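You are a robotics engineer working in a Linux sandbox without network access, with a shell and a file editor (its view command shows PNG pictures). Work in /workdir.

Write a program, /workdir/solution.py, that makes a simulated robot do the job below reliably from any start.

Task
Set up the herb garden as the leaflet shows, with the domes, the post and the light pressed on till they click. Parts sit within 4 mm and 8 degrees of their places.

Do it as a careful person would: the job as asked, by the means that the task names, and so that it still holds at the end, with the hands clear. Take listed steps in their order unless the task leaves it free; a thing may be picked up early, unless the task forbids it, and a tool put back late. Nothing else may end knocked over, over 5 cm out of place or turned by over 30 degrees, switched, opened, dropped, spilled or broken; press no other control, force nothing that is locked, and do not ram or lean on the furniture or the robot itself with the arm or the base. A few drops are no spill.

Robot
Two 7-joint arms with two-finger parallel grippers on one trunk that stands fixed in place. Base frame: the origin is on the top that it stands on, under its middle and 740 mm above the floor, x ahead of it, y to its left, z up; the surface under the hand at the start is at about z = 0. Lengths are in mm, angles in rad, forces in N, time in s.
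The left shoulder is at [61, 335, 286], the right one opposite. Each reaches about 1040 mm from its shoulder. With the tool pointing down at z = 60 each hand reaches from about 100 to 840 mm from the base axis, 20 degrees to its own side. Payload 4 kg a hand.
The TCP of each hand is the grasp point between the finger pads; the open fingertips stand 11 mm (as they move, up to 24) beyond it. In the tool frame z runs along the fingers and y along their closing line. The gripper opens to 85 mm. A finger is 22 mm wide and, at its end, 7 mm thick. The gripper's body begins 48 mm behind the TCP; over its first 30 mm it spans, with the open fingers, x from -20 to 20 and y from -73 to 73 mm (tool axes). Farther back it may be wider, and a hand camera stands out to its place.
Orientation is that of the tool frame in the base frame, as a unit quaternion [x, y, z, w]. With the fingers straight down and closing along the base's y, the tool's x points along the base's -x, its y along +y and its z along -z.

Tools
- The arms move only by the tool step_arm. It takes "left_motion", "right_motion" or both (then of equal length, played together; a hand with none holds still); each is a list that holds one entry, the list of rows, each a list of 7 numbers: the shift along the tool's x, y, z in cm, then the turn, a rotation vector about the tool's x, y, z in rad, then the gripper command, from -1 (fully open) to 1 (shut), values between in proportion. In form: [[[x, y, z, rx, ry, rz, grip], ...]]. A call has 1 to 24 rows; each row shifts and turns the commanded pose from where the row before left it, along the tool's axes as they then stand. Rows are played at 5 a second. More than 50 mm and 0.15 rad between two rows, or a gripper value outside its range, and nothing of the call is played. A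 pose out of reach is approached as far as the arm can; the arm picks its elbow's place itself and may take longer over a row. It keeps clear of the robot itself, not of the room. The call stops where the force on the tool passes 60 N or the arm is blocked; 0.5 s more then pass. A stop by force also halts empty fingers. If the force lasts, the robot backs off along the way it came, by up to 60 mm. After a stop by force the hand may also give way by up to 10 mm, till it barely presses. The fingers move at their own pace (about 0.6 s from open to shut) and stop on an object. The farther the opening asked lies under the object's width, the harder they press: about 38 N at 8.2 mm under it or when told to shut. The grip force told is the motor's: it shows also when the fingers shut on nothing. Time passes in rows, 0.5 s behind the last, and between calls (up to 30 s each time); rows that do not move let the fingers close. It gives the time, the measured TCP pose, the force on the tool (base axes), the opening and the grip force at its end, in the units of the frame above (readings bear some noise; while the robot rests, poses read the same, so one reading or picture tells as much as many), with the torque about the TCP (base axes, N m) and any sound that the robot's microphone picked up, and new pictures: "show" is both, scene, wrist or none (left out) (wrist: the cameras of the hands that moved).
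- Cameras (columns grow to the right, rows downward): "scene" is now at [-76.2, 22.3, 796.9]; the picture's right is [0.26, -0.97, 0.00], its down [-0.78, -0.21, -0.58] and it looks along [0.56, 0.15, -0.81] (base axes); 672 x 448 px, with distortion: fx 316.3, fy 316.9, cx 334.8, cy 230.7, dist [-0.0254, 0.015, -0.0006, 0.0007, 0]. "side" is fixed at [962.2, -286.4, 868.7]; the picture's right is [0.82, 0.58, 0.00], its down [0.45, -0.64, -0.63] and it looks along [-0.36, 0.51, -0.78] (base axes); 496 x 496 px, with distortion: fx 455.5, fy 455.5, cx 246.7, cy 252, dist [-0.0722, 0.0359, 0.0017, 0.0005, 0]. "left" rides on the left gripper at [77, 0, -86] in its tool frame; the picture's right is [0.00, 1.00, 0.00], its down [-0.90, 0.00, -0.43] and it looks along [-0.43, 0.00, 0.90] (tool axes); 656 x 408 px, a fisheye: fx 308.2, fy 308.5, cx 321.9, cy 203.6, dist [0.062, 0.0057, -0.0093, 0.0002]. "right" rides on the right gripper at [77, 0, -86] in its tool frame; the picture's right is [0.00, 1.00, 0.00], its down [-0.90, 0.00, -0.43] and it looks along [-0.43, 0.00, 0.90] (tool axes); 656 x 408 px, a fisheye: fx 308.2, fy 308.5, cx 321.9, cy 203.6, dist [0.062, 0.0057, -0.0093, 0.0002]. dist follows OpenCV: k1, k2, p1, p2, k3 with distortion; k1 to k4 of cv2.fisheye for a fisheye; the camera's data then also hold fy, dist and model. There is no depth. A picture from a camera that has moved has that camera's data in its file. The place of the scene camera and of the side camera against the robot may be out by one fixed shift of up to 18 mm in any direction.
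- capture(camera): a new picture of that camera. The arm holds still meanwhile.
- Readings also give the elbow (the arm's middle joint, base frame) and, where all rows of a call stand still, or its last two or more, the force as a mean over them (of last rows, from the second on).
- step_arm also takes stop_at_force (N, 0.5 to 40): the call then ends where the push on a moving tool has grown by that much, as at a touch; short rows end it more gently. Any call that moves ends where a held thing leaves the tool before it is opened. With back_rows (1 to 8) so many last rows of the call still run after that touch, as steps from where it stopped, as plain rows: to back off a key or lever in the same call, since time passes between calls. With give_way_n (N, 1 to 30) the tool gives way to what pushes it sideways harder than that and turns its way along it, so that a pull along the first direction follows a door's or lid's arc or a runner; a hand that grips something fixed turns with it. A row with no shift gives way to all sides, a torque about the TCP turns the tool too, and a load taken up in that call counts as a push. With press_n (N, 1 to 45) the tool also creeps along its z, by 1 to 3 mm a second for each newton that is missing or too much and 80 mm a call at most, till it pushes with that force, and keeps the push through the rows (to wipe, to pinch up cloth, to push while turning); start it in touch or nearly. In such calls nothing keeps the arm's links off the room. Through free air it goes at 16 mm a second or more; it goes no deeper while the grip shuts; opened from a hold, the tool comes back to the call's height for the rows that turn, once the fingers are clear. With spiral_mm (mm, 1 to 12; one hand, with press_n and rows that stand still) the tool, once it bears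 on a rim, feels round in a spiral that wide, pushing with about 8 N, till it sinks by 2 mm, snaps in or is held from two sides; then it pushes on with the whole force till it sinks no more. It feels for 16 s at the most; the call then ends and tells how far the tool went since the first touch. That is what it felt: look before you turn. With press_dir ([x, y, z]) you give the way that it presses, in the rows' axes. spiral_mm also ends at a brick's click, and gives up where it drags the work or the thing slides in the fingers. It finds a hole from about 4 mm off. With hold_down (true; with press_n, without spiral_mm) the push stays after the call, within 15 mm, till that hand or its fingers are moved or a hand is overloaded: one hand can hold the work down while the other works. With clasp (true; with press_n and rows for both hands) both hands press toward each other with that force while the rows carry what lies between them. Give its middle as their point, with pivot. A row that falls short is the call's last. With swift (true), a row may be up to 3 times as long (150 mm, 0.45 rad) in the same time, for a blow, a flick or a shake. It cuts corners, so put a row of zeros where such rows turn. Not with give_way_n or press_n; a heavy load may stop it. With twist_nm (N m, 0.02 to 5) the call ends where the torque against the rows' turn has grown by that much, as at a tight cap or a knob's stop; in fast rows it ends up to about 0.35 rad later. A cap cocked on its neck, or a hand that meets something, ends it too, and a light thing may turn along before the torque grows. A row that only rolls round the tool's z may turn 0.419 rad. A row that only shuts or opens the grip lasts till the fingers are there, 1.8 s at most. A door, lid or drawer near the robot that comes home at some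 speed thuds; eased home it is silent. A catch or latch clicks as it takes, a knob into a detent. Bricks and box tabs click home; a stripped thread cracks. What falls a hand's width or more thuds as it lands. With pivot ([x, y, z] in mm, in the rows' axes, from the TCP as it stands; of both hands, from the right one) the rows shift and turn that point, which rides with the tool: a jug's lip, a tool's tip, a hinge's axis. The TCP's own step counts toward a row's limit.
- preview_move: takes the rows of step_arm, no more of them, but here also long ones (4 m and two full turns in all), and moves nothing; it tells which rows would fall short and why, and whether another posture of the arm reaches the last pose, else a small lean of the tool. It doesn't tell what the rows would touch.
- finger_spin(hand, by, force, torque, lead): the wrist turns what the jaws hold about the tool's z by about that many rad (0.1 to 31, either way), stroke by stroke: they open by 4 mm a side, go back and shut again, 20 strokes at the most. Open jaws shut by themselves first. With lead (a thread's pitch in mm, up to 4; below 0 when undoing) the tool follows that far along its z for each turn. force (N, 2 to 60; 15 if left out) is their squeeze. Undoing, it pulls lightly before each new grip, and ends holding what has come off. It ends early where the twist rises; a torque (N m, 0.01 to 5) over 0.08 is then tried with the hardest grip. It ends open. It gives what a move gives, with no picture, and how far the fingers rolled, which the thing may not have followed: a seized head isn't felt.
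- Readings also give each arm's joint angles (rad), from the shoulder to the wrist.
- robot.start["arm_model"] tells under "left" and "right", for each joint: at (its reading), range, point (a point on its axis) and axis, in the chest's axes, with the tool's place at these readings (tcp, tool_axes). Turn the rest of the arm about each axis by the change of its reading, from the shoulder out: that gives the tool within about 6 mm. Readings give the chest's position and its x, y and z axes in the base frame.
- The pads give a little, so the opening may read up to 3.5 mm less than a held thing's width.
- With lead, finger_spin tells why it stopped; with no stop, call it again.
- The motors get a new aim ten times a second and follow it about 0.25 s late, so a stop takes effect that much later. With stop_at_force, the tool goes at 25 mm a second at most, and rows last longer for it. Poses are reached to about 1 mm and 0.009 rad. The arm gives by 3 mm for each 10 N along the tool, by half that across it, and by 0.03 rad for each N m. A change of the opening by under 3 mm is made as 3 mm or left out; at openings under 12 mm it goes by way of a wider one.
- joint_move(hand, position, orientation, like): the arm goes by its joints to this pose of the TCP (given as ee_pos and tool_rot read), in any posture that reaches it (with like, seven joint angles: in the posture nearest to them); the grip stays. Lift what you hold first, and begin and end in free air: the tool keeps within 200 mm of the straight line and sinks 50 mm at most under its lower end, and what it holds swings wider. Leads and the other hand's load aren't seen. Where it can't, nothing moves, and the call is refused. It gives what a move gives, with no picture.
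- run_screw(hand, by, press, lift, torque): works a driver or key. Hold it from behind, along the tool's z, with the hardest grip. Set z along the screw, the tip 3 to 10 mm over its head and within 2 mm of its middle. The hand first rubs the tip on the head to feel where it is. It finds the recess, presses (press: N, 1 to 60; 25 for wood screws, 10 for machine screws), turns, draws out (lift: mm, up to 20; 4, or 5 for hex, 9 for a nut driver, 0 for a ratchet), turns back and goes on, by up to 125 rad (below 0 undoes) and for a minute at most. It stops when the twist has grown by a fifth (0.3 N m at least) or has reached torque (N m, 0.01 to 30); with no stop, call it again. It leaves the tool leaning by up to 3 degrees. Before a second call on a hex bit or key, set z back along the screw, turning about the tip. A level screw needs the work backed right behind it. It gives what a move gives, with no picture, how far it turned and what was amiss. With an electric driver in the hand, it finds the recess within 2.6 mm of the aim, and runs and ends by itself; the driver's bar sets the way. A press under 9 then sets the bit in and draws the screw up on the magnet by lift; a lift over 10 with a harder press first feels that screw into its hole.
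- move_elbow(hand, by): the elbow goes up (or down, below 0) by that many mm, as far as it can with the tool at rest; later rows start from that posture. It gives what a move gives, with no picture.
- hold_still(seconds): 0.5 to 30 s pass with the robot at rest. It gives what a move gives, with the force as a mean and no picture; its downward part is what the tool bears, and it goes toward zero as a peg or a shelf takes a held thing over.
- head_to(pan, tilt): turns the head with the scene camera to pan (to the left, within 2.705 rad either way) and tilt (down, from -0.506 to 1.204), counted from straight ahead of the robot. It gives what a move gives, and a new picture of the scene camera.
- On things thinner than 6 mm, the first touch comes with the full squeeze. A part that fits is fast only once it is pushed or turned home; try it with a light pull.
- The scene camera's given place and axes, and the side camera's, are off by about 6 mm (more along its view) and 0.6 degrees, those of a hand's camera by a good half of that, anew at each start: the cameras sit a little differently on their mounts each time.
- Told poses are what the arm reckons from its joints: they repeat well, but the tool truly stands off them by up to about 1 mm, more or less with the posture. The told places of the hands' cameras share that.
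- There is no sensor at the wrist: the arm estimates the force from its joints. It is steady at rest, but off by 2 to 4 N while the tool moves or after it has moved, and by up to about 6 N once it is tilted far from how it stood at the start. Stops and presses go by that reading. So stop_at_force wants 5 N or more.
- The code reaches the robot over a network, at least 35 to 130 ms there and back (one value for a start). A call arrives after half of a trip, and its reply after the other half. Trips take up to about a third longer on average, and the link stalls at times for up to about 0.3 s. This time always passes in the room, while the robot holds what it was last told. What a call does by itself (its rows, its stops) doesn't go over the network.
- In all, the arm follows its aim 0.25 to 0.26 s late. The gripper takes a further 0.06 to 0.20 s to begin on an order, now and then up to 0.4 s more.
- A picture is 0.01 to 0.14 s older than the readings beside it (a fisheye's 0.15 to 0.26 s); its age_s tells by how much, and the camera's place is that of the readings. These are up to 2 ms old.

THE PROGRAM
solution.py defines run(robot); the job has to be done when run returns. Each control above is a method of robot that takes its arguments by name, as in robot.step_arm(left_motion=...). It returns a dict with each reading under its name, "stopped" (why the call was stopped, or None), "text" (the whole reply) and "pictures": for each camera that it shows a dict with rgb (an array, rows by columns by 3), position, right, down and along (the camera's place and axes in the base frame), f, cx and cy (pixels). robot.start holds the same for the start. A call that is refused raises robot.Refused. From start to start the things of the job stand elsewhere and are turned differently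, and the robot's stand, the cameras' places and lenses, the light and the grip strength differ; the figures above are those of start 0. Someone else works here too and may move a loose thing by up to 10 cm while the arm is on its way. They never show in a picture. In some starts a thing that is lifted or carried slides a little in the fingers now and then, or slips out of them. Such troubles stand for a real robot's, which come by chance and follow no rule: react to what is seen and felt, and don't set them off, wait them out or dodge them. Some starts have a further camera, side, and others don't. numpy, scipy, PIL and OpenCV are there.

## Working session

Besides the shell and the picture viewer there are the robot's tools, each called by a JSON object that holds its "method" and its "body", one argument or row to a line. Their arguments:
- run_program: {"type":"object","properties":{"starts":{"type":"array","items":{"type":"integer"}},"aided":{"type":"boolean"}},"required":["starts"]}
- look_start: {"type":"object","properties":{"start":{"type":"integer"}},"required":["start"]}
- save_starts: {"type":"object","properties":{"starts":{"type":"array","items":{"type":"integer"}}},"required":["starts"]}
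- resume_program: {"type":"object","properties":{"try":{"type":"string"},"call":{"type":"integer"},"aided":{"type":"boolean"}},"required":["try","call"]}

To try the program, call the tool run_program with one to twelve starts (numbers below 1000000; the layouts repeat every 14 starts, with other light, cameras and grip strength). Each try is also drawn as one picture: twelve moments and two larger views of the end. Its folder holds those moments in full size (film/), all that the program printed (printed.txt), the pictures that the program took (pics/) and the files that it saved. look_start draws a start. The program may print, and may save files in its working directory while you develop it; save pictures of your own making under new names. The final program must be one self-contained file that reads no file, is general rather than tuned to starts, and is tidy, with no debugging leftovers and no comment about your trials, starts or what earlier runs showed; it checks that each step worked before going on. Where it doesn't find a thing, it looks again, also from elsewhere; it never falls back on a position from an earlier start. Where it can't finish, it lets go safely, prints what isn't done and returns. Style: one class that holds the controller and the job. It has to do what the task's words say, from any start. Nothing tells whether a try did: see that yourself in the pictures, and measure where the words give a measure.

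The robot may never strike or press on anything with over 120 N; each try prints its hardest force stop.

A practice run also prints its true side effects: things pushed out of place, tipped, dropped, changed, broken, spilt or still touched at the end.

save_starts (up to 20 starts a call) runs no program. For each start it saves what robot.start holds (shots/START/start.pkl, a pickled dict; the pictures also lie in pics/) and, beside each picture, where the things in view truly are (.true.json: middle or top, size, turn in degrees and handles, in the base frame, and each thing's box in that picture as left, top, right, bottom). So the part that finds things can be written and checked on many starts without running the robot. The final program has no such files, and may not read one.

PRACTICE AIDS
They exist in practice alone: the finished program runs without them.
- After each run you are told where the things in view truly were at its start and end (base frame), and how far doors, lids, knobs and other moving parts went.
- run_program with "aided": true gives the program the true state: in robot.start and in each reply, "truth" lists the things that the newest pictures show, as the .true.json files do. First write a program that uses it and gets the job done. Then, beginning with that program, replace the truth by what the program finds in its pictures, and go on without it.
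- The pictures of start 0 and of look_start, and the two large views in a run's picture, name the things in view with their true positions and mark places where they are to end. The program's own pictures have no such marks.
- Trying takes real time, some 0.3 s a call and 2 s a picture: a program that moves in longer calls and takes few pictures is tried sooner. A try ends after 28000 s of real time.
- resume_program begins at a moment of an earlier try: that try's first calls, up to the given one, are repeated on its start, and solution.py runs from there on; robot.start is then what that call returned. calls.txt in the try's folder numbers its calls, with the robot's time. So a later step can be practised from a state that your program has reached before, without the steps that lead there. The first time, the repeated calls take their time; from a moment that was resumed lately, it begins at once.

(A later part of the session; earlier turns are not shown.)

{"method": "run_program", "body": {
  "starts": [21,22,23,24,25,26,27],
  "aided": true
}}

```text
start 21: the program ran to its end; ended at 36 s after 18 calls; force stops 2, the hardest at 68 N; side effects: herb tank is still touched; picture: runs/009_start21/film.png
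truly, at the start (base frame, mm): herb garden tank middle [591.0, 218.0, 39.0], turned 99.0 degrees; grow deck middle [812.0, 189.0, 22.0], turned -78.0 degrees; grow basket middle [384.0, 300.0, 36.0], turned 100.0 degrees; peat plug middle [231.0, 289.0, 38.0], turned -8.0 degrees; grow basket middle [394.0, 222.0, 36.0], turned 141.0 degrees; peat plug middle [305.0, 197.0, 38.0], turned 175.0 degrees; grow basket middle [371.0, 145.0, 36.0], turned 170.0 degrees; peat plug middle [316.0, 362.0, 28.0], turned -108.0 degrees; grow dome middle [194.0, 365.0, 23.0], turned 137.0 degrees; grow dome middle [235.0, 176.0, 25.0], turned -77.0 degrees; grow dome middle [145.0, 59.0, 20.0], turned 104.0 degrees; lamp post middle [180.0, 209.0, 24.0], turned -5.0 degrees; grow light middle [1012.0, 204.0, 23.0], turned 132.0 degrees; herb garden leaflet middle [517.0, -100.0, 133.0], turned 178.0 degrees; herb garden parts board middle [283.0, 199.0, 12.0], turned 175.0 degrees
truly, at the end (base frame, mm): herb garden tank middle [443.0, -90.0, 39.0], turned 122.0 degrees; grow deck middle [812.0, 189.0, 22.0], turned -78.0 degrees; grow basket middle [373.0, 285.0, 36.0], turned 94.0 degrees; peat plug middle [221.0, 290.0, 38.0], turned -14.0 degrees; grow basket middle [377.0, 208.0, 36.0], turned 136.0 degrees; peat plug middle [285.0, 191.0, 38.0], turned 169.0 degrees; grow basket middle [346.0, 133.0, 36.0], turned 165.0 degrees; peat plug middle [316.0, 362.0, 28.0], turned -108.0 degrees; grow dome middle [192.0, 370.0, 22.0], turned 130.0 degrees; grow dome middle [215.0, 177.0, 25.0], turned -82.0 degrees; grow dome middle [122.0, 64.0, 21.0], turned 129.0 degrees; lamp post middle [162.0, 214.0, 24.0], turned -10.0 degrees; grow light middle [1012.0, 204.0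, 23.0], turned 132.0 degrees; herb garden leaflet middle [420.0, -302.0, 133.0], turned 165.0 degrees; herb garden parts board middle [263.0, 195.0, 12.0], turned 169.0 degrees
force on the tool passed its limit at 68 N (the readings are from after the stop); the commanded pose is now the measured one {}
   >> ['stops so far: 1, the hardest at 68 N', 'stopped in row 8 (left hand): the force on the tool passed its limit at 68 N (the readings are from after the stop); the commanded pose is now the measured one']
IK 1158.0161940044159 [ 1.28492522  2.14911    -1.02444868  0.08491    -1.68543091  1.99204
 -3.00433   ]
t=34.9 left at [ 449.9 -147.5   58.6] err [-430.1 -347.5 -131.4] 39.75 F [-1.8, 1.9, 0.3] T [0.1, 0.29, 0.23] w 85.6 0.1 q [0.489, 1.588, 0.002, 0.283, -0.958, 1.929, -1.23] stop stopped in row 16 (left hand): the force on the tool passed its limit at 60 N (the readings are from after the stop); the commanded pose is now the measured one {}
   >> ['stops so far: 2, the hardest at 68 N', 'stopped in row 16 (left hand): the force on the tool passed its limit at 60 N (the readings are from after the stop); the commanded pose is now the measured one']

start 22: the program ran to its end; ended at 31 s after 18 calls; force stops 2, the hardest at 84 N; side effects: herb tank is still touched; picture: runs/009_start22/film.png
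truly, at the start (base frame, mm): herb garden tank middle [558.0, 177.0, 39.0], turned -83.0 degrees; grow deck middle [821.0, 218.0, 22.0], turned -91.0 degrees; grow basket middle [352.0, 302.0, 36.0], turned 71.0 degrees; peat plug middle [187.0, 364.0, 28.0], turned -5.0 degrees; grow basket middle [369.0, 202.0, 36.0], turned -180.0 degrees; peat plug middle [297.0, 202.0, 38.0], turned -180.0 degrees; grow basket middle [394.0, 104.0, 36.0], turned -120.0 degrees; peat plug middle [327.0, 120.0, 38.0], turned 179.0 degrees; grow dome middle [248.0, 329.0, 25.0], turned 20.0 degrees; grow dome middle [229.0, 202.0, 25.0], turned -180.0 degrees; grow dome middle [229.0, 112.0, 25.0], turned -180.0 degrees; lamp post middle [171.0, 202.0, 24.0], turned 0.0 degrees; grow light middle [1027.0, 222.0, 21.0], turned -165.0 degrees; herb garden leaflet middle [586.0, -89.0, 133.0], turned -178.0 degrees; herb garden parts board middle [275.0, 202.0, 12.0], turned -180.0 degrees
truly, at the end (base frame, mm): herb garden tank middle [421.0, -4.0, 39.0], turned -130.0 degrees; grow deck middle [821.0, 218.0, 22.0], turned -91.0 degrees; grow basket middle [339.0, 300.0, 36.0], turned 65.0 degrees; peat plug middle [186.0, 375.0, 28.0], turned -6.0 degrees; grow basket middle [347.0, 199.0, 36.0], turned 175.0 degrees; peat plug middle [275.0, 206.0, 38.0], turned 174.0 degrees; grow basket middle [362.0, 99.0, 36.0], turned -125.0 degrees; peat plug middle [297.0, 121.0, 38.0], turned 174.0 degrees; grow dome middle [238.0, 337.0, 25.0], turned 14.0 degrees; grow dome middle [208.0, 212.0, 25.0], turned 175.0 degrees; grow dome middle [201.0, 122.0, 25.0], turned 175.0 degrees; lamp post middle [150.0, 217.0, 24.0], turned -5.0 degrees; grow light middle [1027.0, 222.0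, 21.0], turned -165.0 degrees; herb garden leaflet middle [575.0, -185.0, 133.0], turned -165.0 degrees; herb garden parts board middle [252.0, 208.0, 12.0], turned 174.0 degrees
he force on the tool passed its limit at 84 N (the readings are from after the stop); the commanded pose is now the measured one {}
   >> ['stops so far: 1, the hardest at 84 N', 'stopped in row 10 (left hand): the force on the tool passed its limit at 84 N (the readings are from after the stop); the commanded pose is now the measured one']
IK 1157.67316450691 [ 1.27809713  2.14911    -1.01956942  0.08491    -1.67119546  1.99204
 -3.00433   ]
t=30.7 left at [518.4 -47.9  23.1] err [-361.6 -247.9 -166.9] 36.2 F [3.9, -1.1, 2.5] T [0.57, 0.57, -0.2] w 85.2 0.0 q [0.347, 1.59, -0.127, 0.227, -0.606, 1.941, -1.108] stop stopped in row 12 (left hand): the force on the tool passed its limit at 60 N (the readings are from after the stop); the commanded pose is now the measured one {}
   >> ['stops so far: 2, the hardest at 84 N', 'stopped in row 12 (left hand): the force on the tool passed its limit at 60 N (the readings are from after the stop); the commanded pose is now the measured one']

start 23: the program ran to its end; ended at 29 s after 18 calls; force stops 2, the hardest at 82 N; side effects: none; picture: runs/009_start23/film.png
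truly, at the start (base frame, mm): herb garden tank middle [571.0, 224.0, 39.0], turned -55.0 degrees; grow deck middle [802.0, 230.0, 22.0], turned -92.0 degrees; grow basket middle [325.0, 310.0, 36.0], turned -65.0 degrees; peat plug middle [230.0, 282.0, 38.0], turned -177.0 degrees; grow basket middle [362.0, 196.0, 36.0], turned -180.0 degrees; peat plug middle [290.0, 195.0, 38.0], turned -180.0 degrees; grow basket middle [363.0, 106.0, 36.0], turned -180.0 degrees; peat plug middle [155.0, 59.0, 38.0], turned 43.0 degrees; grow dome middle [213.0, 359.0, 21.0], turned 127.0 degrees; grow dome middle [222.0, 195.0, 25.0], turned -180.0 degrees; grow dome middle [223.0, 105.0, 25.0], turned -180.0 degrees; lamp post middle [164.0, 194.0, 24.0], turned 0.0 degrees; grow light middle [1013.0, 240.0, 21.0], turned -99.0 degrees; herb garden leaflet middle [487.0, -90.0, 133.0], turned 175.0 degrees; herb garden parts board middle [268.0, 195.0, 12.0], turned -180.0 degrees
truly, at the end (base frame, mm): herb garden tank middle [531.0, 133.0, 39.0], turned -71.0 degrees; grow deck middle [802.0, 230.0, 22.0], turned -92.0 degrees; grow basket middle [325.0, 310.0, 36.0], turned -65.0 degrees; peat plug middle [230.0, 282.0, 38.0], turned -177.0 degrees; grow basket middle [362.0, 196.0, 36.0], turned -180.0 degrees; peat plug middle [290.0, 195.0, 38.0], turned -180.0 degrees; grow basket middle [363.0, 106.0, 36.0], turned -180.0 degrees; peat plug middle [155.0, 59.0, 38.0], turned 43.0 degrees; grow dome middle [213.0, 359.0, 21.0], turned 127.0 degrees; grow dome middle [222.0, 195.0, 25.0], turned -180.0 degrees; grow dome middle [223.0, 105.0, 25.0], turned -180.0 degrees; lamp post middle [164.0, 194.0, 24.0], turned 0.0 degrees; grow light middle [1013.0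, 240.0, 21.0], turned -99.0 degrees; herb garden leaflet middle [482.0, -106.0, 133.0], turned 174.0 degrees; herb garden parts board middle [874.0, 228.0, 5.0], turned 178.0 degrees; herb garden parts board middle [268.0, 195.0, 12.0], turned -180.0 degrees
 force on the tool passed its limit at 82 N (the readings are from after the stop); the commanded pose is now the measured one {}
   >> ['stops so far: 1, the hardest at 82 N', 'stopped in row 7 (left hand): the force on the tool passed its limit at 82 N (the readings are from after the stop); the commanded pose is now the measured one']
IK 1155.8484104805475 [ 1.2653352   2.14911    -1.00839495  0.08491    -1.64859246  1.99204
 -3.00433   ]
t=28.9 left at [618.4 138.2  87.6] err [-261.6  -61.8 -102.4] 28.39 F [-1.4, 0.6, -3.1] T [-0.12, 0.04, 0.02] w 85.2 0.0 q [0.208, 1.424, 0.129, 0.134, -0.405, 2.075, -0.672] stop stopped in row 5 (left hand): the force on the tool passed its limit at 76 N (the readings are from after the stop); the commanded pose is now the measured one {}
   >> ['stops so far: 2, the hardest at 82 N', 'stopped in row 5 (left hand): the force on the tool passed its limit at 76 N (the readings are from after the stop); the commanded pose is now the measured one']

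start 24: the program ran to its end; ended at 32 s after 18 calls; force stops 2, the hardest at 76 N; side effects: herb deck is still touched; herb tank is still touched; picture: runs/009_start24/film.png
truly, at the start (base frame, mm): herb garden tank middle [526.0, 233.0, 39.0], turned 90.0 degrees; grow deck middle [753.0, 180.0, 22.0], turned -76.0 degrees; grow basket middle [377.0, 320.0, 36.0], turned -39.0 degrees; peat plug middle [276.0, 316.0, 38.0], turned -166.0 degrees; grow basket middle [351.0, 194.0, 36.0], turned 178.0 degrees; peat plug middle [351.0, 246.0, 38.0], turned -92.0 degrees; grow basket middle [348.0, 104.0, 36.0], turned 178.0 degrees; peat plug middle [276.0, 107.0, 38.0], turned 178.0 degrees; grow dome middle [215.0, 364.0, 21.0], turned -68.0 degrees; grow dome middle [212.0, 199.0, 25.0], turned 178.0 degrees; grow dome middle [208.0, 109.0, 25.0], turned 178.0 degrees; lamp post middle [154.0, 202.0, 24.0], turned -2.0 degrees; grow light middle [940.0, 276.0, 21.0], turned -26.0 degrees; herb garden leaflet middle [642.0, -105.0, 133.0], turned -178.0 degrees; herb garden parts board middle [258.0, 198.0, 12.0], turned 178.0 degrees
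truly, at the end (base frame, mm): herb garden tank middle [442.0, 84.0, 39.0], turned 65.0 degrees; grow deck middle [665.0, -24.0, 11.0], turned -58.0 degrees; grow basket middle [370.0, 318.0, 36.0], turned -41.0 degrees; peat plug middle [269.0, 318.0, 38.0], turned -168.0 degrees; grow basket middle [340.0, 194.0, 36.0], turned 176.0 degrees; peat plug middle [341.0, 245.0, 38.0], turned -94.0 degrees; grow basket middle [334.0, 104.0, 36.0], turned 176.0 degrees; peat plug middle [261.0, 109.0, 38.0], turned 176.0 degrees; grow dome middle [211.0, 368.0, 21.0], turned -74.0 degrees; grow dome middle [201.0, 204.0, 25.0], turned 176.0 degrees; grow dome middle [194.0, 114.0, 25.0], turned 176.0 degrees; lamp post middle [143.0, 208.0, 24.0], turned -4.0 degrees; grow light middle [940.0, 276.0, 21.0], turned -26.0 degrees; herb garden leaflet middle [596.0, -237.0, 133.0], turned 166.0 degrees; herb garden parts board middle [246.0, 201.0, 12.0], turned 176.0 degrees; herb garden parts board middle [823.0, 197.0, 5.0], turned -166.0 degrees
force on the tool passed its limit at 76 N (the readings are from after the stop); the commanded pose is now the measured one {}
   >> ['stops so far: 1, the hardest at 76 N', 'stopped in row 9 (left hand): the force on the tool passed its limit at 76 N (the readings are from after the stop); the commanded pose is now the measured one']
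IK 1159.3555860658616 [ 1.28583308  2.14911    -1.02598328  0.08491    -1.68208176  1.99204
 -3.00433   ]
t=31.3 left at [502.9 -80.3  32.8] err [-377.1 -280.3 -157.2] 35.73 F [3.1, 2.5, 1.6] T [0.01, -0.48, -0.11] w 85.1 0.0 q [0.412, 1.548, 0.002, 0.281, -0.742, 1.909, -1.117] stop stopped in row 13 (left hand): the force on the tool passed its limit at 60 N (the readings are from after the stop); the commanded pose is now the measured one {}
   >> ['stops so far: 2, the hardest at 76 N', 'stopped in row 13 (left hand): the force on the tool passed its limit at 60 N (the readings are from after the stop); the commanded pose is now the measured one']

start 25: the program ran to its end; ended at 43 s after 21 calls; force stops 1, the hardest at 92 N; side effects: herb leaflet is still touched; picture: runs/009_start25/film.png
truly, at the start (base frame, mm): herb garden tank middle [607.0, 170.0, 39.0], turned 87.0 degrees; grow deck middle [800.0, 183.0, 22.0], turned 86.0 degrees; grow basket middle [300.0, 376.0, 19.0], turned 139.0 degrees; peat plug middle [158.0, 323.0, 38.0], turned 15.0 degrees; grow basket middle [396.0, 220.0, 36.0], turned -14.0 degrees; peat plug middle [221.0, 174.0, 38.0], turned 26.0 degrees; grow basket middle [393.0, 139.0, 36.0], turned 78.0 degrees; peat plug middle [302.0, 103.0, 38.0], turned -179.0 degrees; grow dome middle [229.0, 282.0, 25.0], turned -179.0 degrees; grow dome middle [401.0, 348.0, 20.0], turned 24.0 degrees; grow dome middle [234.0, 102.0, 25.0], turned -179.0 degrees; lamp post middle [173.0, 190.0, 24.0], turned 1.0 degrees; grow light middle [1018.0, 182.0, 19.0], turned -28.0 degrees; herb garden leaflet middle [619.0, -95.0, 133.0], turned -176.0 degrees; herb garden parts board middle [277.0, 193.0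, 12.0], turned -179.0 degrees
truly, at the end (base frame, mm): herb garden tank middle [201.0, -182.0, 39.0], turned 79.0 degrees; grow deck middle [801.0, 183.0, 22.0], turned 86.0 degrees; grow basket middle [300.0, 376.0, 19.0], turned 139.0 degrees; peat plug middle [158.0, 323.0, 38.0], turned 15.0 degrees; grow basket middle [396.0, 220.0, 36.0], turned -14.0 degrees; peat plug middle [221.0, 174.0, 38.0], turned 26.0 degrees; grow basket middle [393.0, 139.0, 36.0], turned 78.0 degrees; peat plug middle [302.0, 103.0, 38.0], turned -179.0 degrees; grow dome middle [229.0, 282.0, 25.0], turned -179.0 degrees; grow dome middle [401.0, 348.0, 20.0], turned 24.0 degrees; grow dome middle [234.0, 102.0, 25.0], turned -179.0 degrees; lamp post middle [173.0, 190.0, 24.0], turned 1.0 degrees; grow light middle [1019.0, 181.0, 19.0], turned -28.0 degrees; herb garden leaflet middle [629.0, -276.0, 133.0], turned -156.0 degrees
 at 92 N (the readings are from after the stop); the commanded pose is now the measured one {}
   >> ['stops so far: 1, the hardest at 92 N', 'stopped in row 8 (left hand): the force on the tool passed its limit at 92 N (the readings are from after the stop); the commanded pose is now the measured one']
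IK 1158.6607499031581 [ 1.28911834  2.14911    -1.02892756  0.08491    -1.69169988  1.99204
 -3.00433   ]
t=42.7 left at [ 241.9 -303.1  166.7] err [-638.1 -503.1  -23.3] 79.94 F [3.3, -3.3, 1.6] T [-0.2, -0.28, -0.1] w 85.1 0.0 q [0.86, 1.888, -0.583, 0.033, -1.244, 1.993, -2.159] stop stopped in row 2 (left hand): the arm was blocked (forearm on something outside); the commanded pose is now the measured one {}
   >> ['the left forearm leant on something, up to 69 N', 'hardest press of base, trunk or arm so far: 43 N', 'stops so far: 2, the hardest at 92 N', 'stopped in row 2 (left hand): the arm was blocked (forearm on something outside); the commanded pose is now the measured one']

start 26: the program ran to its end; ended at 31 s after 18 calls; force stops 2, the hardest at 60 N; side effects: herb tank is still touched; picture: runs/009_start26/film.png
truly, at the start (base frame, mm): herb garden tank middle [575.0, 172.0, 39.0], turned -180.0 degrees; grow deck middle [807.0, 215.0, 22.0], turned -95.0 degrees; grow basket middle [360.0, 273.0, 36.0], turned 73.0 degrees; peat plug middle [435.0, 376.0, 12.0], turned 139.0 degrees; grow basket middle [369.0, 202.0, 36.0], turned -180.0 degrees; peat plug middle [297.0, 202.0, 38.0], turned -180.0 degrees; grow basket middle [393.0, 109.0, 36.0], turned -13.0 degrees; peat plug middle [297.0, 112.0, 38.0], turned -180.0 degrees; grow dome middle [248.0, 349.0, 25.0], turned 89.0 degrees; grow dome middle [160.0, 44.0, 21.0], turned -162.0 degrees; grow dome middle [229.0, 112.0, 25.0], turned -180.0 degrees; lamp post middle [171.0, 202.0, 24.0], turned 0.0 degrees; grow light middle [1024.0, 210.0, 21.0], turned -168.0 degrees; herb garden leaflet middle [599.0, -94.0, 133.0], turned -178.0 degrees; herb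 garden parts board middle [275.0, 202.0, 12.0], turned -180.0 degrees
truly, at the end (base frame, mm): herb garden tank middle [554.0, 71.0, 39.0], turned -178.0 degrees; grow deck middle [807.0, 215.0, 22.0], turned -95.0 degrees; grow basket middle [360.0, 273.0, 36.0], turned 73.0 degrees; peat plug middle [435.0, 376.0, 12.0], turned 139.0 degrees; grow basket middle [369.0, 202.0, 36.0], turned -180.0 degrees; peat plug middle [297.0, 202.0, 38.0], turned -180.0 degrees; grow basket middle [393.0, 109.0, 36.0], turned -13.0 degrees; peat plug middle [297.0, 112.0, 38.0], turned -180.0 degrees; grow dome middle [248.0, 349.0, 25.0], turned 89.0 degrees; grow dome middle [160.0, 44.0, 21.0], turned -162.0 degrees; grow dome middle [229.0, 112.0, 25.0], turned -180.0 degrees; lamp post middle [171.0, 202.0, 24.0], turned 0.0 degrees; grow light middle [1024.0, 210.0, 21.0], turned -168.0 degrees; herb garden leaflet middle [600.0, -99.0, 133.0], turned -177.0 degrees; herb garden parts board middle [879.0, 209.0, 5.0], turned 175.0 degrees; herb garden parts board middle [275.0, 202.0, 12.0], turned -180.0 degrees
e force on the tool passed its limit at 60 N (the readings are from after the stop); the commanded pose is now the measured one {}
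   >> ['stops so far: 1, the hardest at 60 N', 'stopped in row 7 (left hand): the force on the tool passed its limit at 60 N (the readings are from after the stop); the commanded pose is now the measured one']
IK 1158.730522755701 [ 1.28238225  2.14911    -1.02292041  0.08491    -1.67645688  1.99204
 -3.00433   ]
t=30.7 left at [597.  113.7  39.7] err [-283.   -86.3 -150.3] 27.0 F [-2.9, -2.1, 0.4] T [-0.07, -0.24, 0.02] w 85.2 0.0 q [0.262, 1.464, 0.429, 0.248, -0.742, 2.018, -0.648] stop stopped in row 8 (left hand): the force on the tool passed its limit at 60 N (the readings are from after the stop); the commanded pose is now the measured one {}
   >> ['stops so far: 2, the hardest at 60 N', 'stopped in row 8 (left hand): the force on the tool passed its limit at 60 N (the readings are from after the stop); the commanded pose is now the measured one']

start 27: the program ran to its end; ended at 41 s after 20 calls; force stops 2, the hardest at 60 N; side effects: herb tank is still touched; picture: runs/009_start27/film.png
truly, at the start (base frame, mm): herb garden tank middle [583.0, 170.0, 39.0], turned 75.0 degrees; grow deck middle [856.0, 199.0, 22.0], turned -89.0 degrees; grow basket middle [368.0, 282.0, 36.0], turned 36.0 degrees; peat plug middle [272.0, 320.0, 38.0], turned -168.0 degrees; grow basket middle [352.0, 193.0, 36.0], turned -179.0 degrees; peat plug middle [238.0, 241.0, 38.0], turned 69.0 degrees; grow basket middle [354.0, 103.0, 36.0], turned -179.0 degrees; peat plug middle [282.0, 102.0, 38.0], turned -179.0 degrees; grow dome middle [220.0, 158.0, 25.0], turned -50.0 degrees; grow dome middle [154.0, 355.0, 21.0], turned 160.0 degrees; grow dome middle [192.0, 34.0, 23.0], turned 13.0 degrees; lamp post middle [154.0, 190.0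, 24.0], turned 1.0 degrees; grow light middle [1008.0, 201.0, 21.0], turned -89.0 degrees; herb garden leaflet middle [601.0, -101.0, 133.0], turned -179.0 degrees; herb garden parts board middle [258.0, 191.0, 12.0], turned -179.0 degrees
truly, at the end (base frame, mm): herb garden tank middle [498.0, -63.0, 39.0], turned 75.0 degrees; grow deck middle [856.0, 199.0, 22.0], turned -89.0 degrees; grow basket middle [368.0, 282.0, 36.0], turned 36.0 degrees; peat plug middle [272.0, 320.0, 38.0], turned -168.0 degrees; grow basket middle [352.0, 193.0, 36.0], turned -179.0 degrees; peat plug middle [238.0, 241.0, 38.0], turned 69.0 degrees; grow basket middle [354.0, 103.0, 36.0], turned -179.0 degrees; peat plug middle [282.0, 102.0, 38.0], turned -179.0 degrees; grow dome middle [220.0, 158.0, 25.0], turned -50.0 degrees; grow dome middle [154.0, 355.0, 21.0], turned 160.0 degrees; grow dome middle [192.0, 34.0, 23.0], turned 13.0 degrees; lamp post middle [154.0, 190.0, 24.0], turned 1.0 degrees; grow light middle [1008.0, 201.0, 21.0], turned -89.0 degrees; herb garden leaflet middle [609.0, -274.0, 133.0], turned -156.0 degrees; herb garden parts board middle [258.0, 191.0, 12.0], turned -179.0 degrees
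rce on the tool passed its limit at 60 N (the readings are from after the stop); the commanded pose is now the measured one {}
   >> ['stops so far: 1, the hardest at 60 N', 'stopped in row 7 (left hand): the force on the tool passed its limit at 60 N (the readings are from after the stop); the commanded pose is now the measured one']
IK 1158.6416281883771 [ 1.28424844  2.14911    -1.02466648  0.08491    -1.68026558  1.99204
 -3.00433   ]
t=40.1 left at [505.6 -98.8  73.3] err [-374.4 -298.8 -116.7] 32.05 F [-2.9, 1.4, 9.5] T [-0.13, -0.73, -0.07] w 85.2 0.1 q [0.41, 1.506, -0.072, 0.276, -0.735, 1.911, -1.044] stop stopped in row 14 (left hand): the force on the tool passed its limit at 60 N (the readings are from after the stop); the commanded pose is now the measured one {}
   >> ['stops so far: 2, the hardest at 60 N', 'stopped in row 14 (left hand): the force on the tool passed its limit at 60 N (the readings are from after the stop); the commanded pose is now the measured one']
```

```bash
cd /workdir && ls && ls dev runs && cat dev/base.py dev/mv.py
```

```text
dev
pics
runs
shots
solution.py
start0
v
dev:
ba.py
ba2.py
base.py
e1.py
e2.py
e3.py
e4.py
e5.py
e6.py
m1.py
m2.py
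m3.py
meas.py
mont.py
mount0.npy
mount3.npy
mv.py

runs:
002_start0
003_start0
004_start0
005_start0
006_start3
007_start3
008_start14
008_start15
008_start16
008_start17
008_start18
008_start19
008_start20
009_start21
009_start22
009_start23
009_start24
009_start25
009_start26
009_start27
import numpy as np, cv2, pickle, time
from scipy.spatial.transform import Rotation as Rot

def unit(v):
    v=np.asarray(v,float); return v/np.linalg.norm(v)
def down(yaw):
    """tool pointing down; yaw=0: the start orientation (camera toward the robot)"""
    return Rot.from_euler('z',yaw,degrees=True).as_matrix()@np.diag([-1.,1,-1])
def frame(z,y):
    z=unit(z); y=np.asarray(y,float); y=unit(y-z*(y@z)); return np.column_stack([np.cross(y,z),y,z])
CAM_T=np.array([77.,0,-86]); CAM_R=np.array([[0,1,0],[-0.9031,0,-0.4294],[-0.4294,0,0.9031]]).T
class Ex:
    def __init__(s,robot):
        s.r=robot; s.last=robot.start; s.grip={'left':-1,'right':-1}; s.n=0
    def pose(s,h):
        return np.array(s.last[h+'_ee_pos'],float), Rot.from_quat(s.last[h+'_tool_rot']).as_matrix()
    def rows(s,p0,R0,p,R,g,step=40,astep=.14,n=None):
        rv=Rot.from_matrix(R0.T@R).as_rotvec()
        n=n or max(1,int(np.ceil(max(np.linalg.norm(p-p0)/step,np.linalg.norm(rv)/astep))))
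        out=[];Rc=R0
        for i in range(n):
            out.append([*(Rc.T@(p-p0)/n/10),*(rv/n),g]); Rc=Rc@Rot.from_rotvec(rv/n).as_matrix()
        return [[float(x) for x in r] for r in out]
    def move(s,h,p,R=None,g=None,step=40,**kw):
        p0,R0=s.pose(h); p=np.asarray(p,float); R=R0 if R is None else R
        if g is not None: s.grip[h]=g
        rows=s.rows(p0,R0,p,R,s.grip[h],step)
        for i in range(0,len(rows),24):
            s.last=s.r.step_arm(**{h+'_motion':[rows[i:i+24]]},**kw)
            if s.last['stopped']: break
        s.rep(h,p,R)
        return s.last
    def rep(s,h,p=None,R=None):
        p1,R1=s.pose(h); L=s.last
        print(f"t={L['time_s']} {h} at {p1} err {None if p is None else np.round(p1-p,1)} {None if R is None else round(np.degrees(Rot.from_matrix(R.T@R1).magnitude()),2)} F {L[h+'_contact_force']} T {L[h+'_wrist_torque']} w {L[h+'_gripper_width']} {L[h+'_finger_force']} q {L[h+'_joint angles']} stop {L['stopped']}", {k:v for k,v in L.items() if 'sound' in k})
    def look(s,h,cam,target,right):
        """camera at cam looking at target with picture right along right"""
        a=unit(np.array(target,float)-cam); r=np.asarray(right,float); r=unit(r-a*(r@a)); C=np.column_stack([r,np.cross(a,r),a])
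        R=Rot.from_matrix(C@CAM_R.T).as_matrix(); return np.asarray(cam,float)-R@CAM_T,R
    def snap(s,cam,name=None):
        r=s.r.capture(camera=cam); s.n+=1
        pickle.dump({k:v for k,v in r.items()},open(f'{name or s.n}.pkl','wb'))
        return r

def rodr(a,t):
    K=np.array([[0,-a[2],a[1]],[a[2],0,-a[0]],[-a[1],a[0],0]]); return np.eye(3)+np.sin(t)*K+(1-np.cos(t))*K@K
class Arm:
    def __init__(s,start,h):
        m=start['arm_model'][h]; C=np.array(start['chest axes']).T; o=np.array(start['chest position'])
        s.q0=np.array(m['at']); s.lim=np.array(m['range']); s.pt=np.array(m['point'])@C.T+o; s.ax=np.array([unit(a) for a in m['axis']])@C.T
        s.tcp=C@np.array(m['tcp'])+o; s.R0=Rot.from_matrix(C@np.array(m['tool_axes']).T).as_matrix()
    def fk(s,q):
        R=np.eye(3); t=np.zeros(3); P=[];A=[]
        for i in range(7):
            P.append(R@s.pt[i]+t); A.append(R@s.ax[i]); Ri=rodr(s.ax[i],q[i]-s.q0[i]); t=t+R@(s.pt[i]-Ri@s.pt[i]); R=R@Ri
        return R@s.tcp+t,R@s.R0,np.array(P),np.array(A)
    def ik(s,p,R,q,it=80,pull=0.05,marg=0.05):
        q=np.array(q,float); mid=s.lim.mean(1); mid[1]=.4; half=(s.lim[:,1]-s.lim[:,0])/2
        for k in range(it):
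            pc,Rc,P,A=s.fk(q); e=np.r_[(p-pc)/300,Rot.from_matrix(R@Rc.T).as_rotvec()]
            J=np.vstack([np.cross(A,pc-P).T/300,A.T]); Ji=J.T@np.linalg.inv(J@J.T+1e-3*np.eye(6))
            dq=Ji@e
            if k<it-10: dq+=(np.eye(7)-Ji@J)@(-pull*4*((q-mid)/half)**3)
            dq*=min(1,.3/(np.abs(dq).max()+1e-9)); q=np.clip(q+dq,s.lim[:,0]+marg,s.lim[:,1]-marg)
        return q,np.linalg.norm(e[:3])*300+np.linalg.norm(e[3:])*100
def jm(e,h,p,R,seed=None):
    arm=Arm(e.r.start,h); best=None
    for q7 in (-2,0,2):
        q=np.array(seed or [0.3,0.4,0.2,1.4,0,1.3,0.]); q[6]=q7
        q,err=arm.ik(np.array(p,float),R,q)
        if best is None or err<best[1]-0.1: best=(q,err)
    print('ik',np.round(best[0],2),round(best[1],2))
    try:
        e.last=e.r.joint_move(hand=h,position=[float(x) for x in p],orientation=[float(x) for x in Rot.from_matrix(R).as_quat()],like=[float(x) for x in best[0]])
    except e.r.Refused as x: print('refused',x)
    e.rep(h,np.array(p,float),R)
def tilt(R,axis,deg): return Rot.from_rotvec(unit(axis)*np.radians(deg)).as_matrix()@R
def tip(w): return 11+np.sqrt(57.15**2-(w/2-4.93)**2)-43.05
def G(w): return float(np.clip(1-2*w/85,-1,1))
def truth(e,name):
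    return [t for t in e.r.start['truth'] if t['name']==name]
class Mv(Ex):
    def __init__(s,robot):
        super().__init__(robot); s.arm=Arm(robot.start,'left'); s.cmd=list(s.pose('left')); s.w=85
    def play(s,poses,step=45,**kw):
        rows=[]
        for P,Q in poses:
            rows+=s.rows(s.cmd[0],s.cmd[1],np.array(P,float),Q,G(s.w),step=step,astep=.148); s.cmd=[np.array(P,float),Q]
        for i in range(0,len(rows),24):
            s.last=s.r.step_arm(left_motion=[rows[i:i+24]],**kw)
            if s.last['stopped']: break
        s.rep('left',*s.cmd)
        extra=[l for l in s.last['text'].split('\n') if not l.startswith(('left','right','chest','head','time'))]
        if extra: print('   >>',extra)
        if s.last['stopped'] or 'press_n' in kw: s.cmd=list(s.pose('left'))
    def go(s,p,R,seed=None):
        p=np.array(p,float); q0=np.array(s.last['left_joint angles'])
        yaw=np.arctan2(R[0,1],-R[1,1])
        qg,err=s.arm.ik(p,R,seed or [0.3,0.4,0,1.4,0,1.3,-yaw])
        if err>1: print('IK',err,qg)
        n=int(np.ceil(np.abs(qg-q0).max()/0.085))+1
        s.play([s.arm.fk(q0+(qg-q0)*k/n)[:2] for k in range(1,n)]+[(p,R)])
    def line(s,p,R=None,step=45,**kw): s.play([(p,s.cmd[1] if R is None else R)],step,**kw)
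    def jaw(s,w): s.w=w; s.play([s.cmd]*2)
    def shot(s,name,cam='left'):
        time.sleep(.5); r=s.r.capture(camera=cam); r['pose']=s.pose('left'); r['w']=s.last['left_gripper_width']; pickle.dump(r,open(f'{name}.pkl','wb')); return r
    def tr(s,name,near,r=None):
        r=r or s.r.capture(camera='side')
        c=[t for t in r['truth'] if name in t['name']]
        t=min(c,key=lambda t:np.linalg.norm(np.array(t['centre'][:2])-near[:2])); print('   truth',t['name'],t['centre'],t['yaw'],t['tilt'],t['foot_top_z']); return t
    def pick(s,p,R,w0,w1):
        p=np.array(p,float); s.w=w0; s.go([p[0],p[1],180],R); s.line(p+[0,0,25]); s.line(p,step=12); s.jaw(w1); s.line([p[0],p[1],180],step=30)
```

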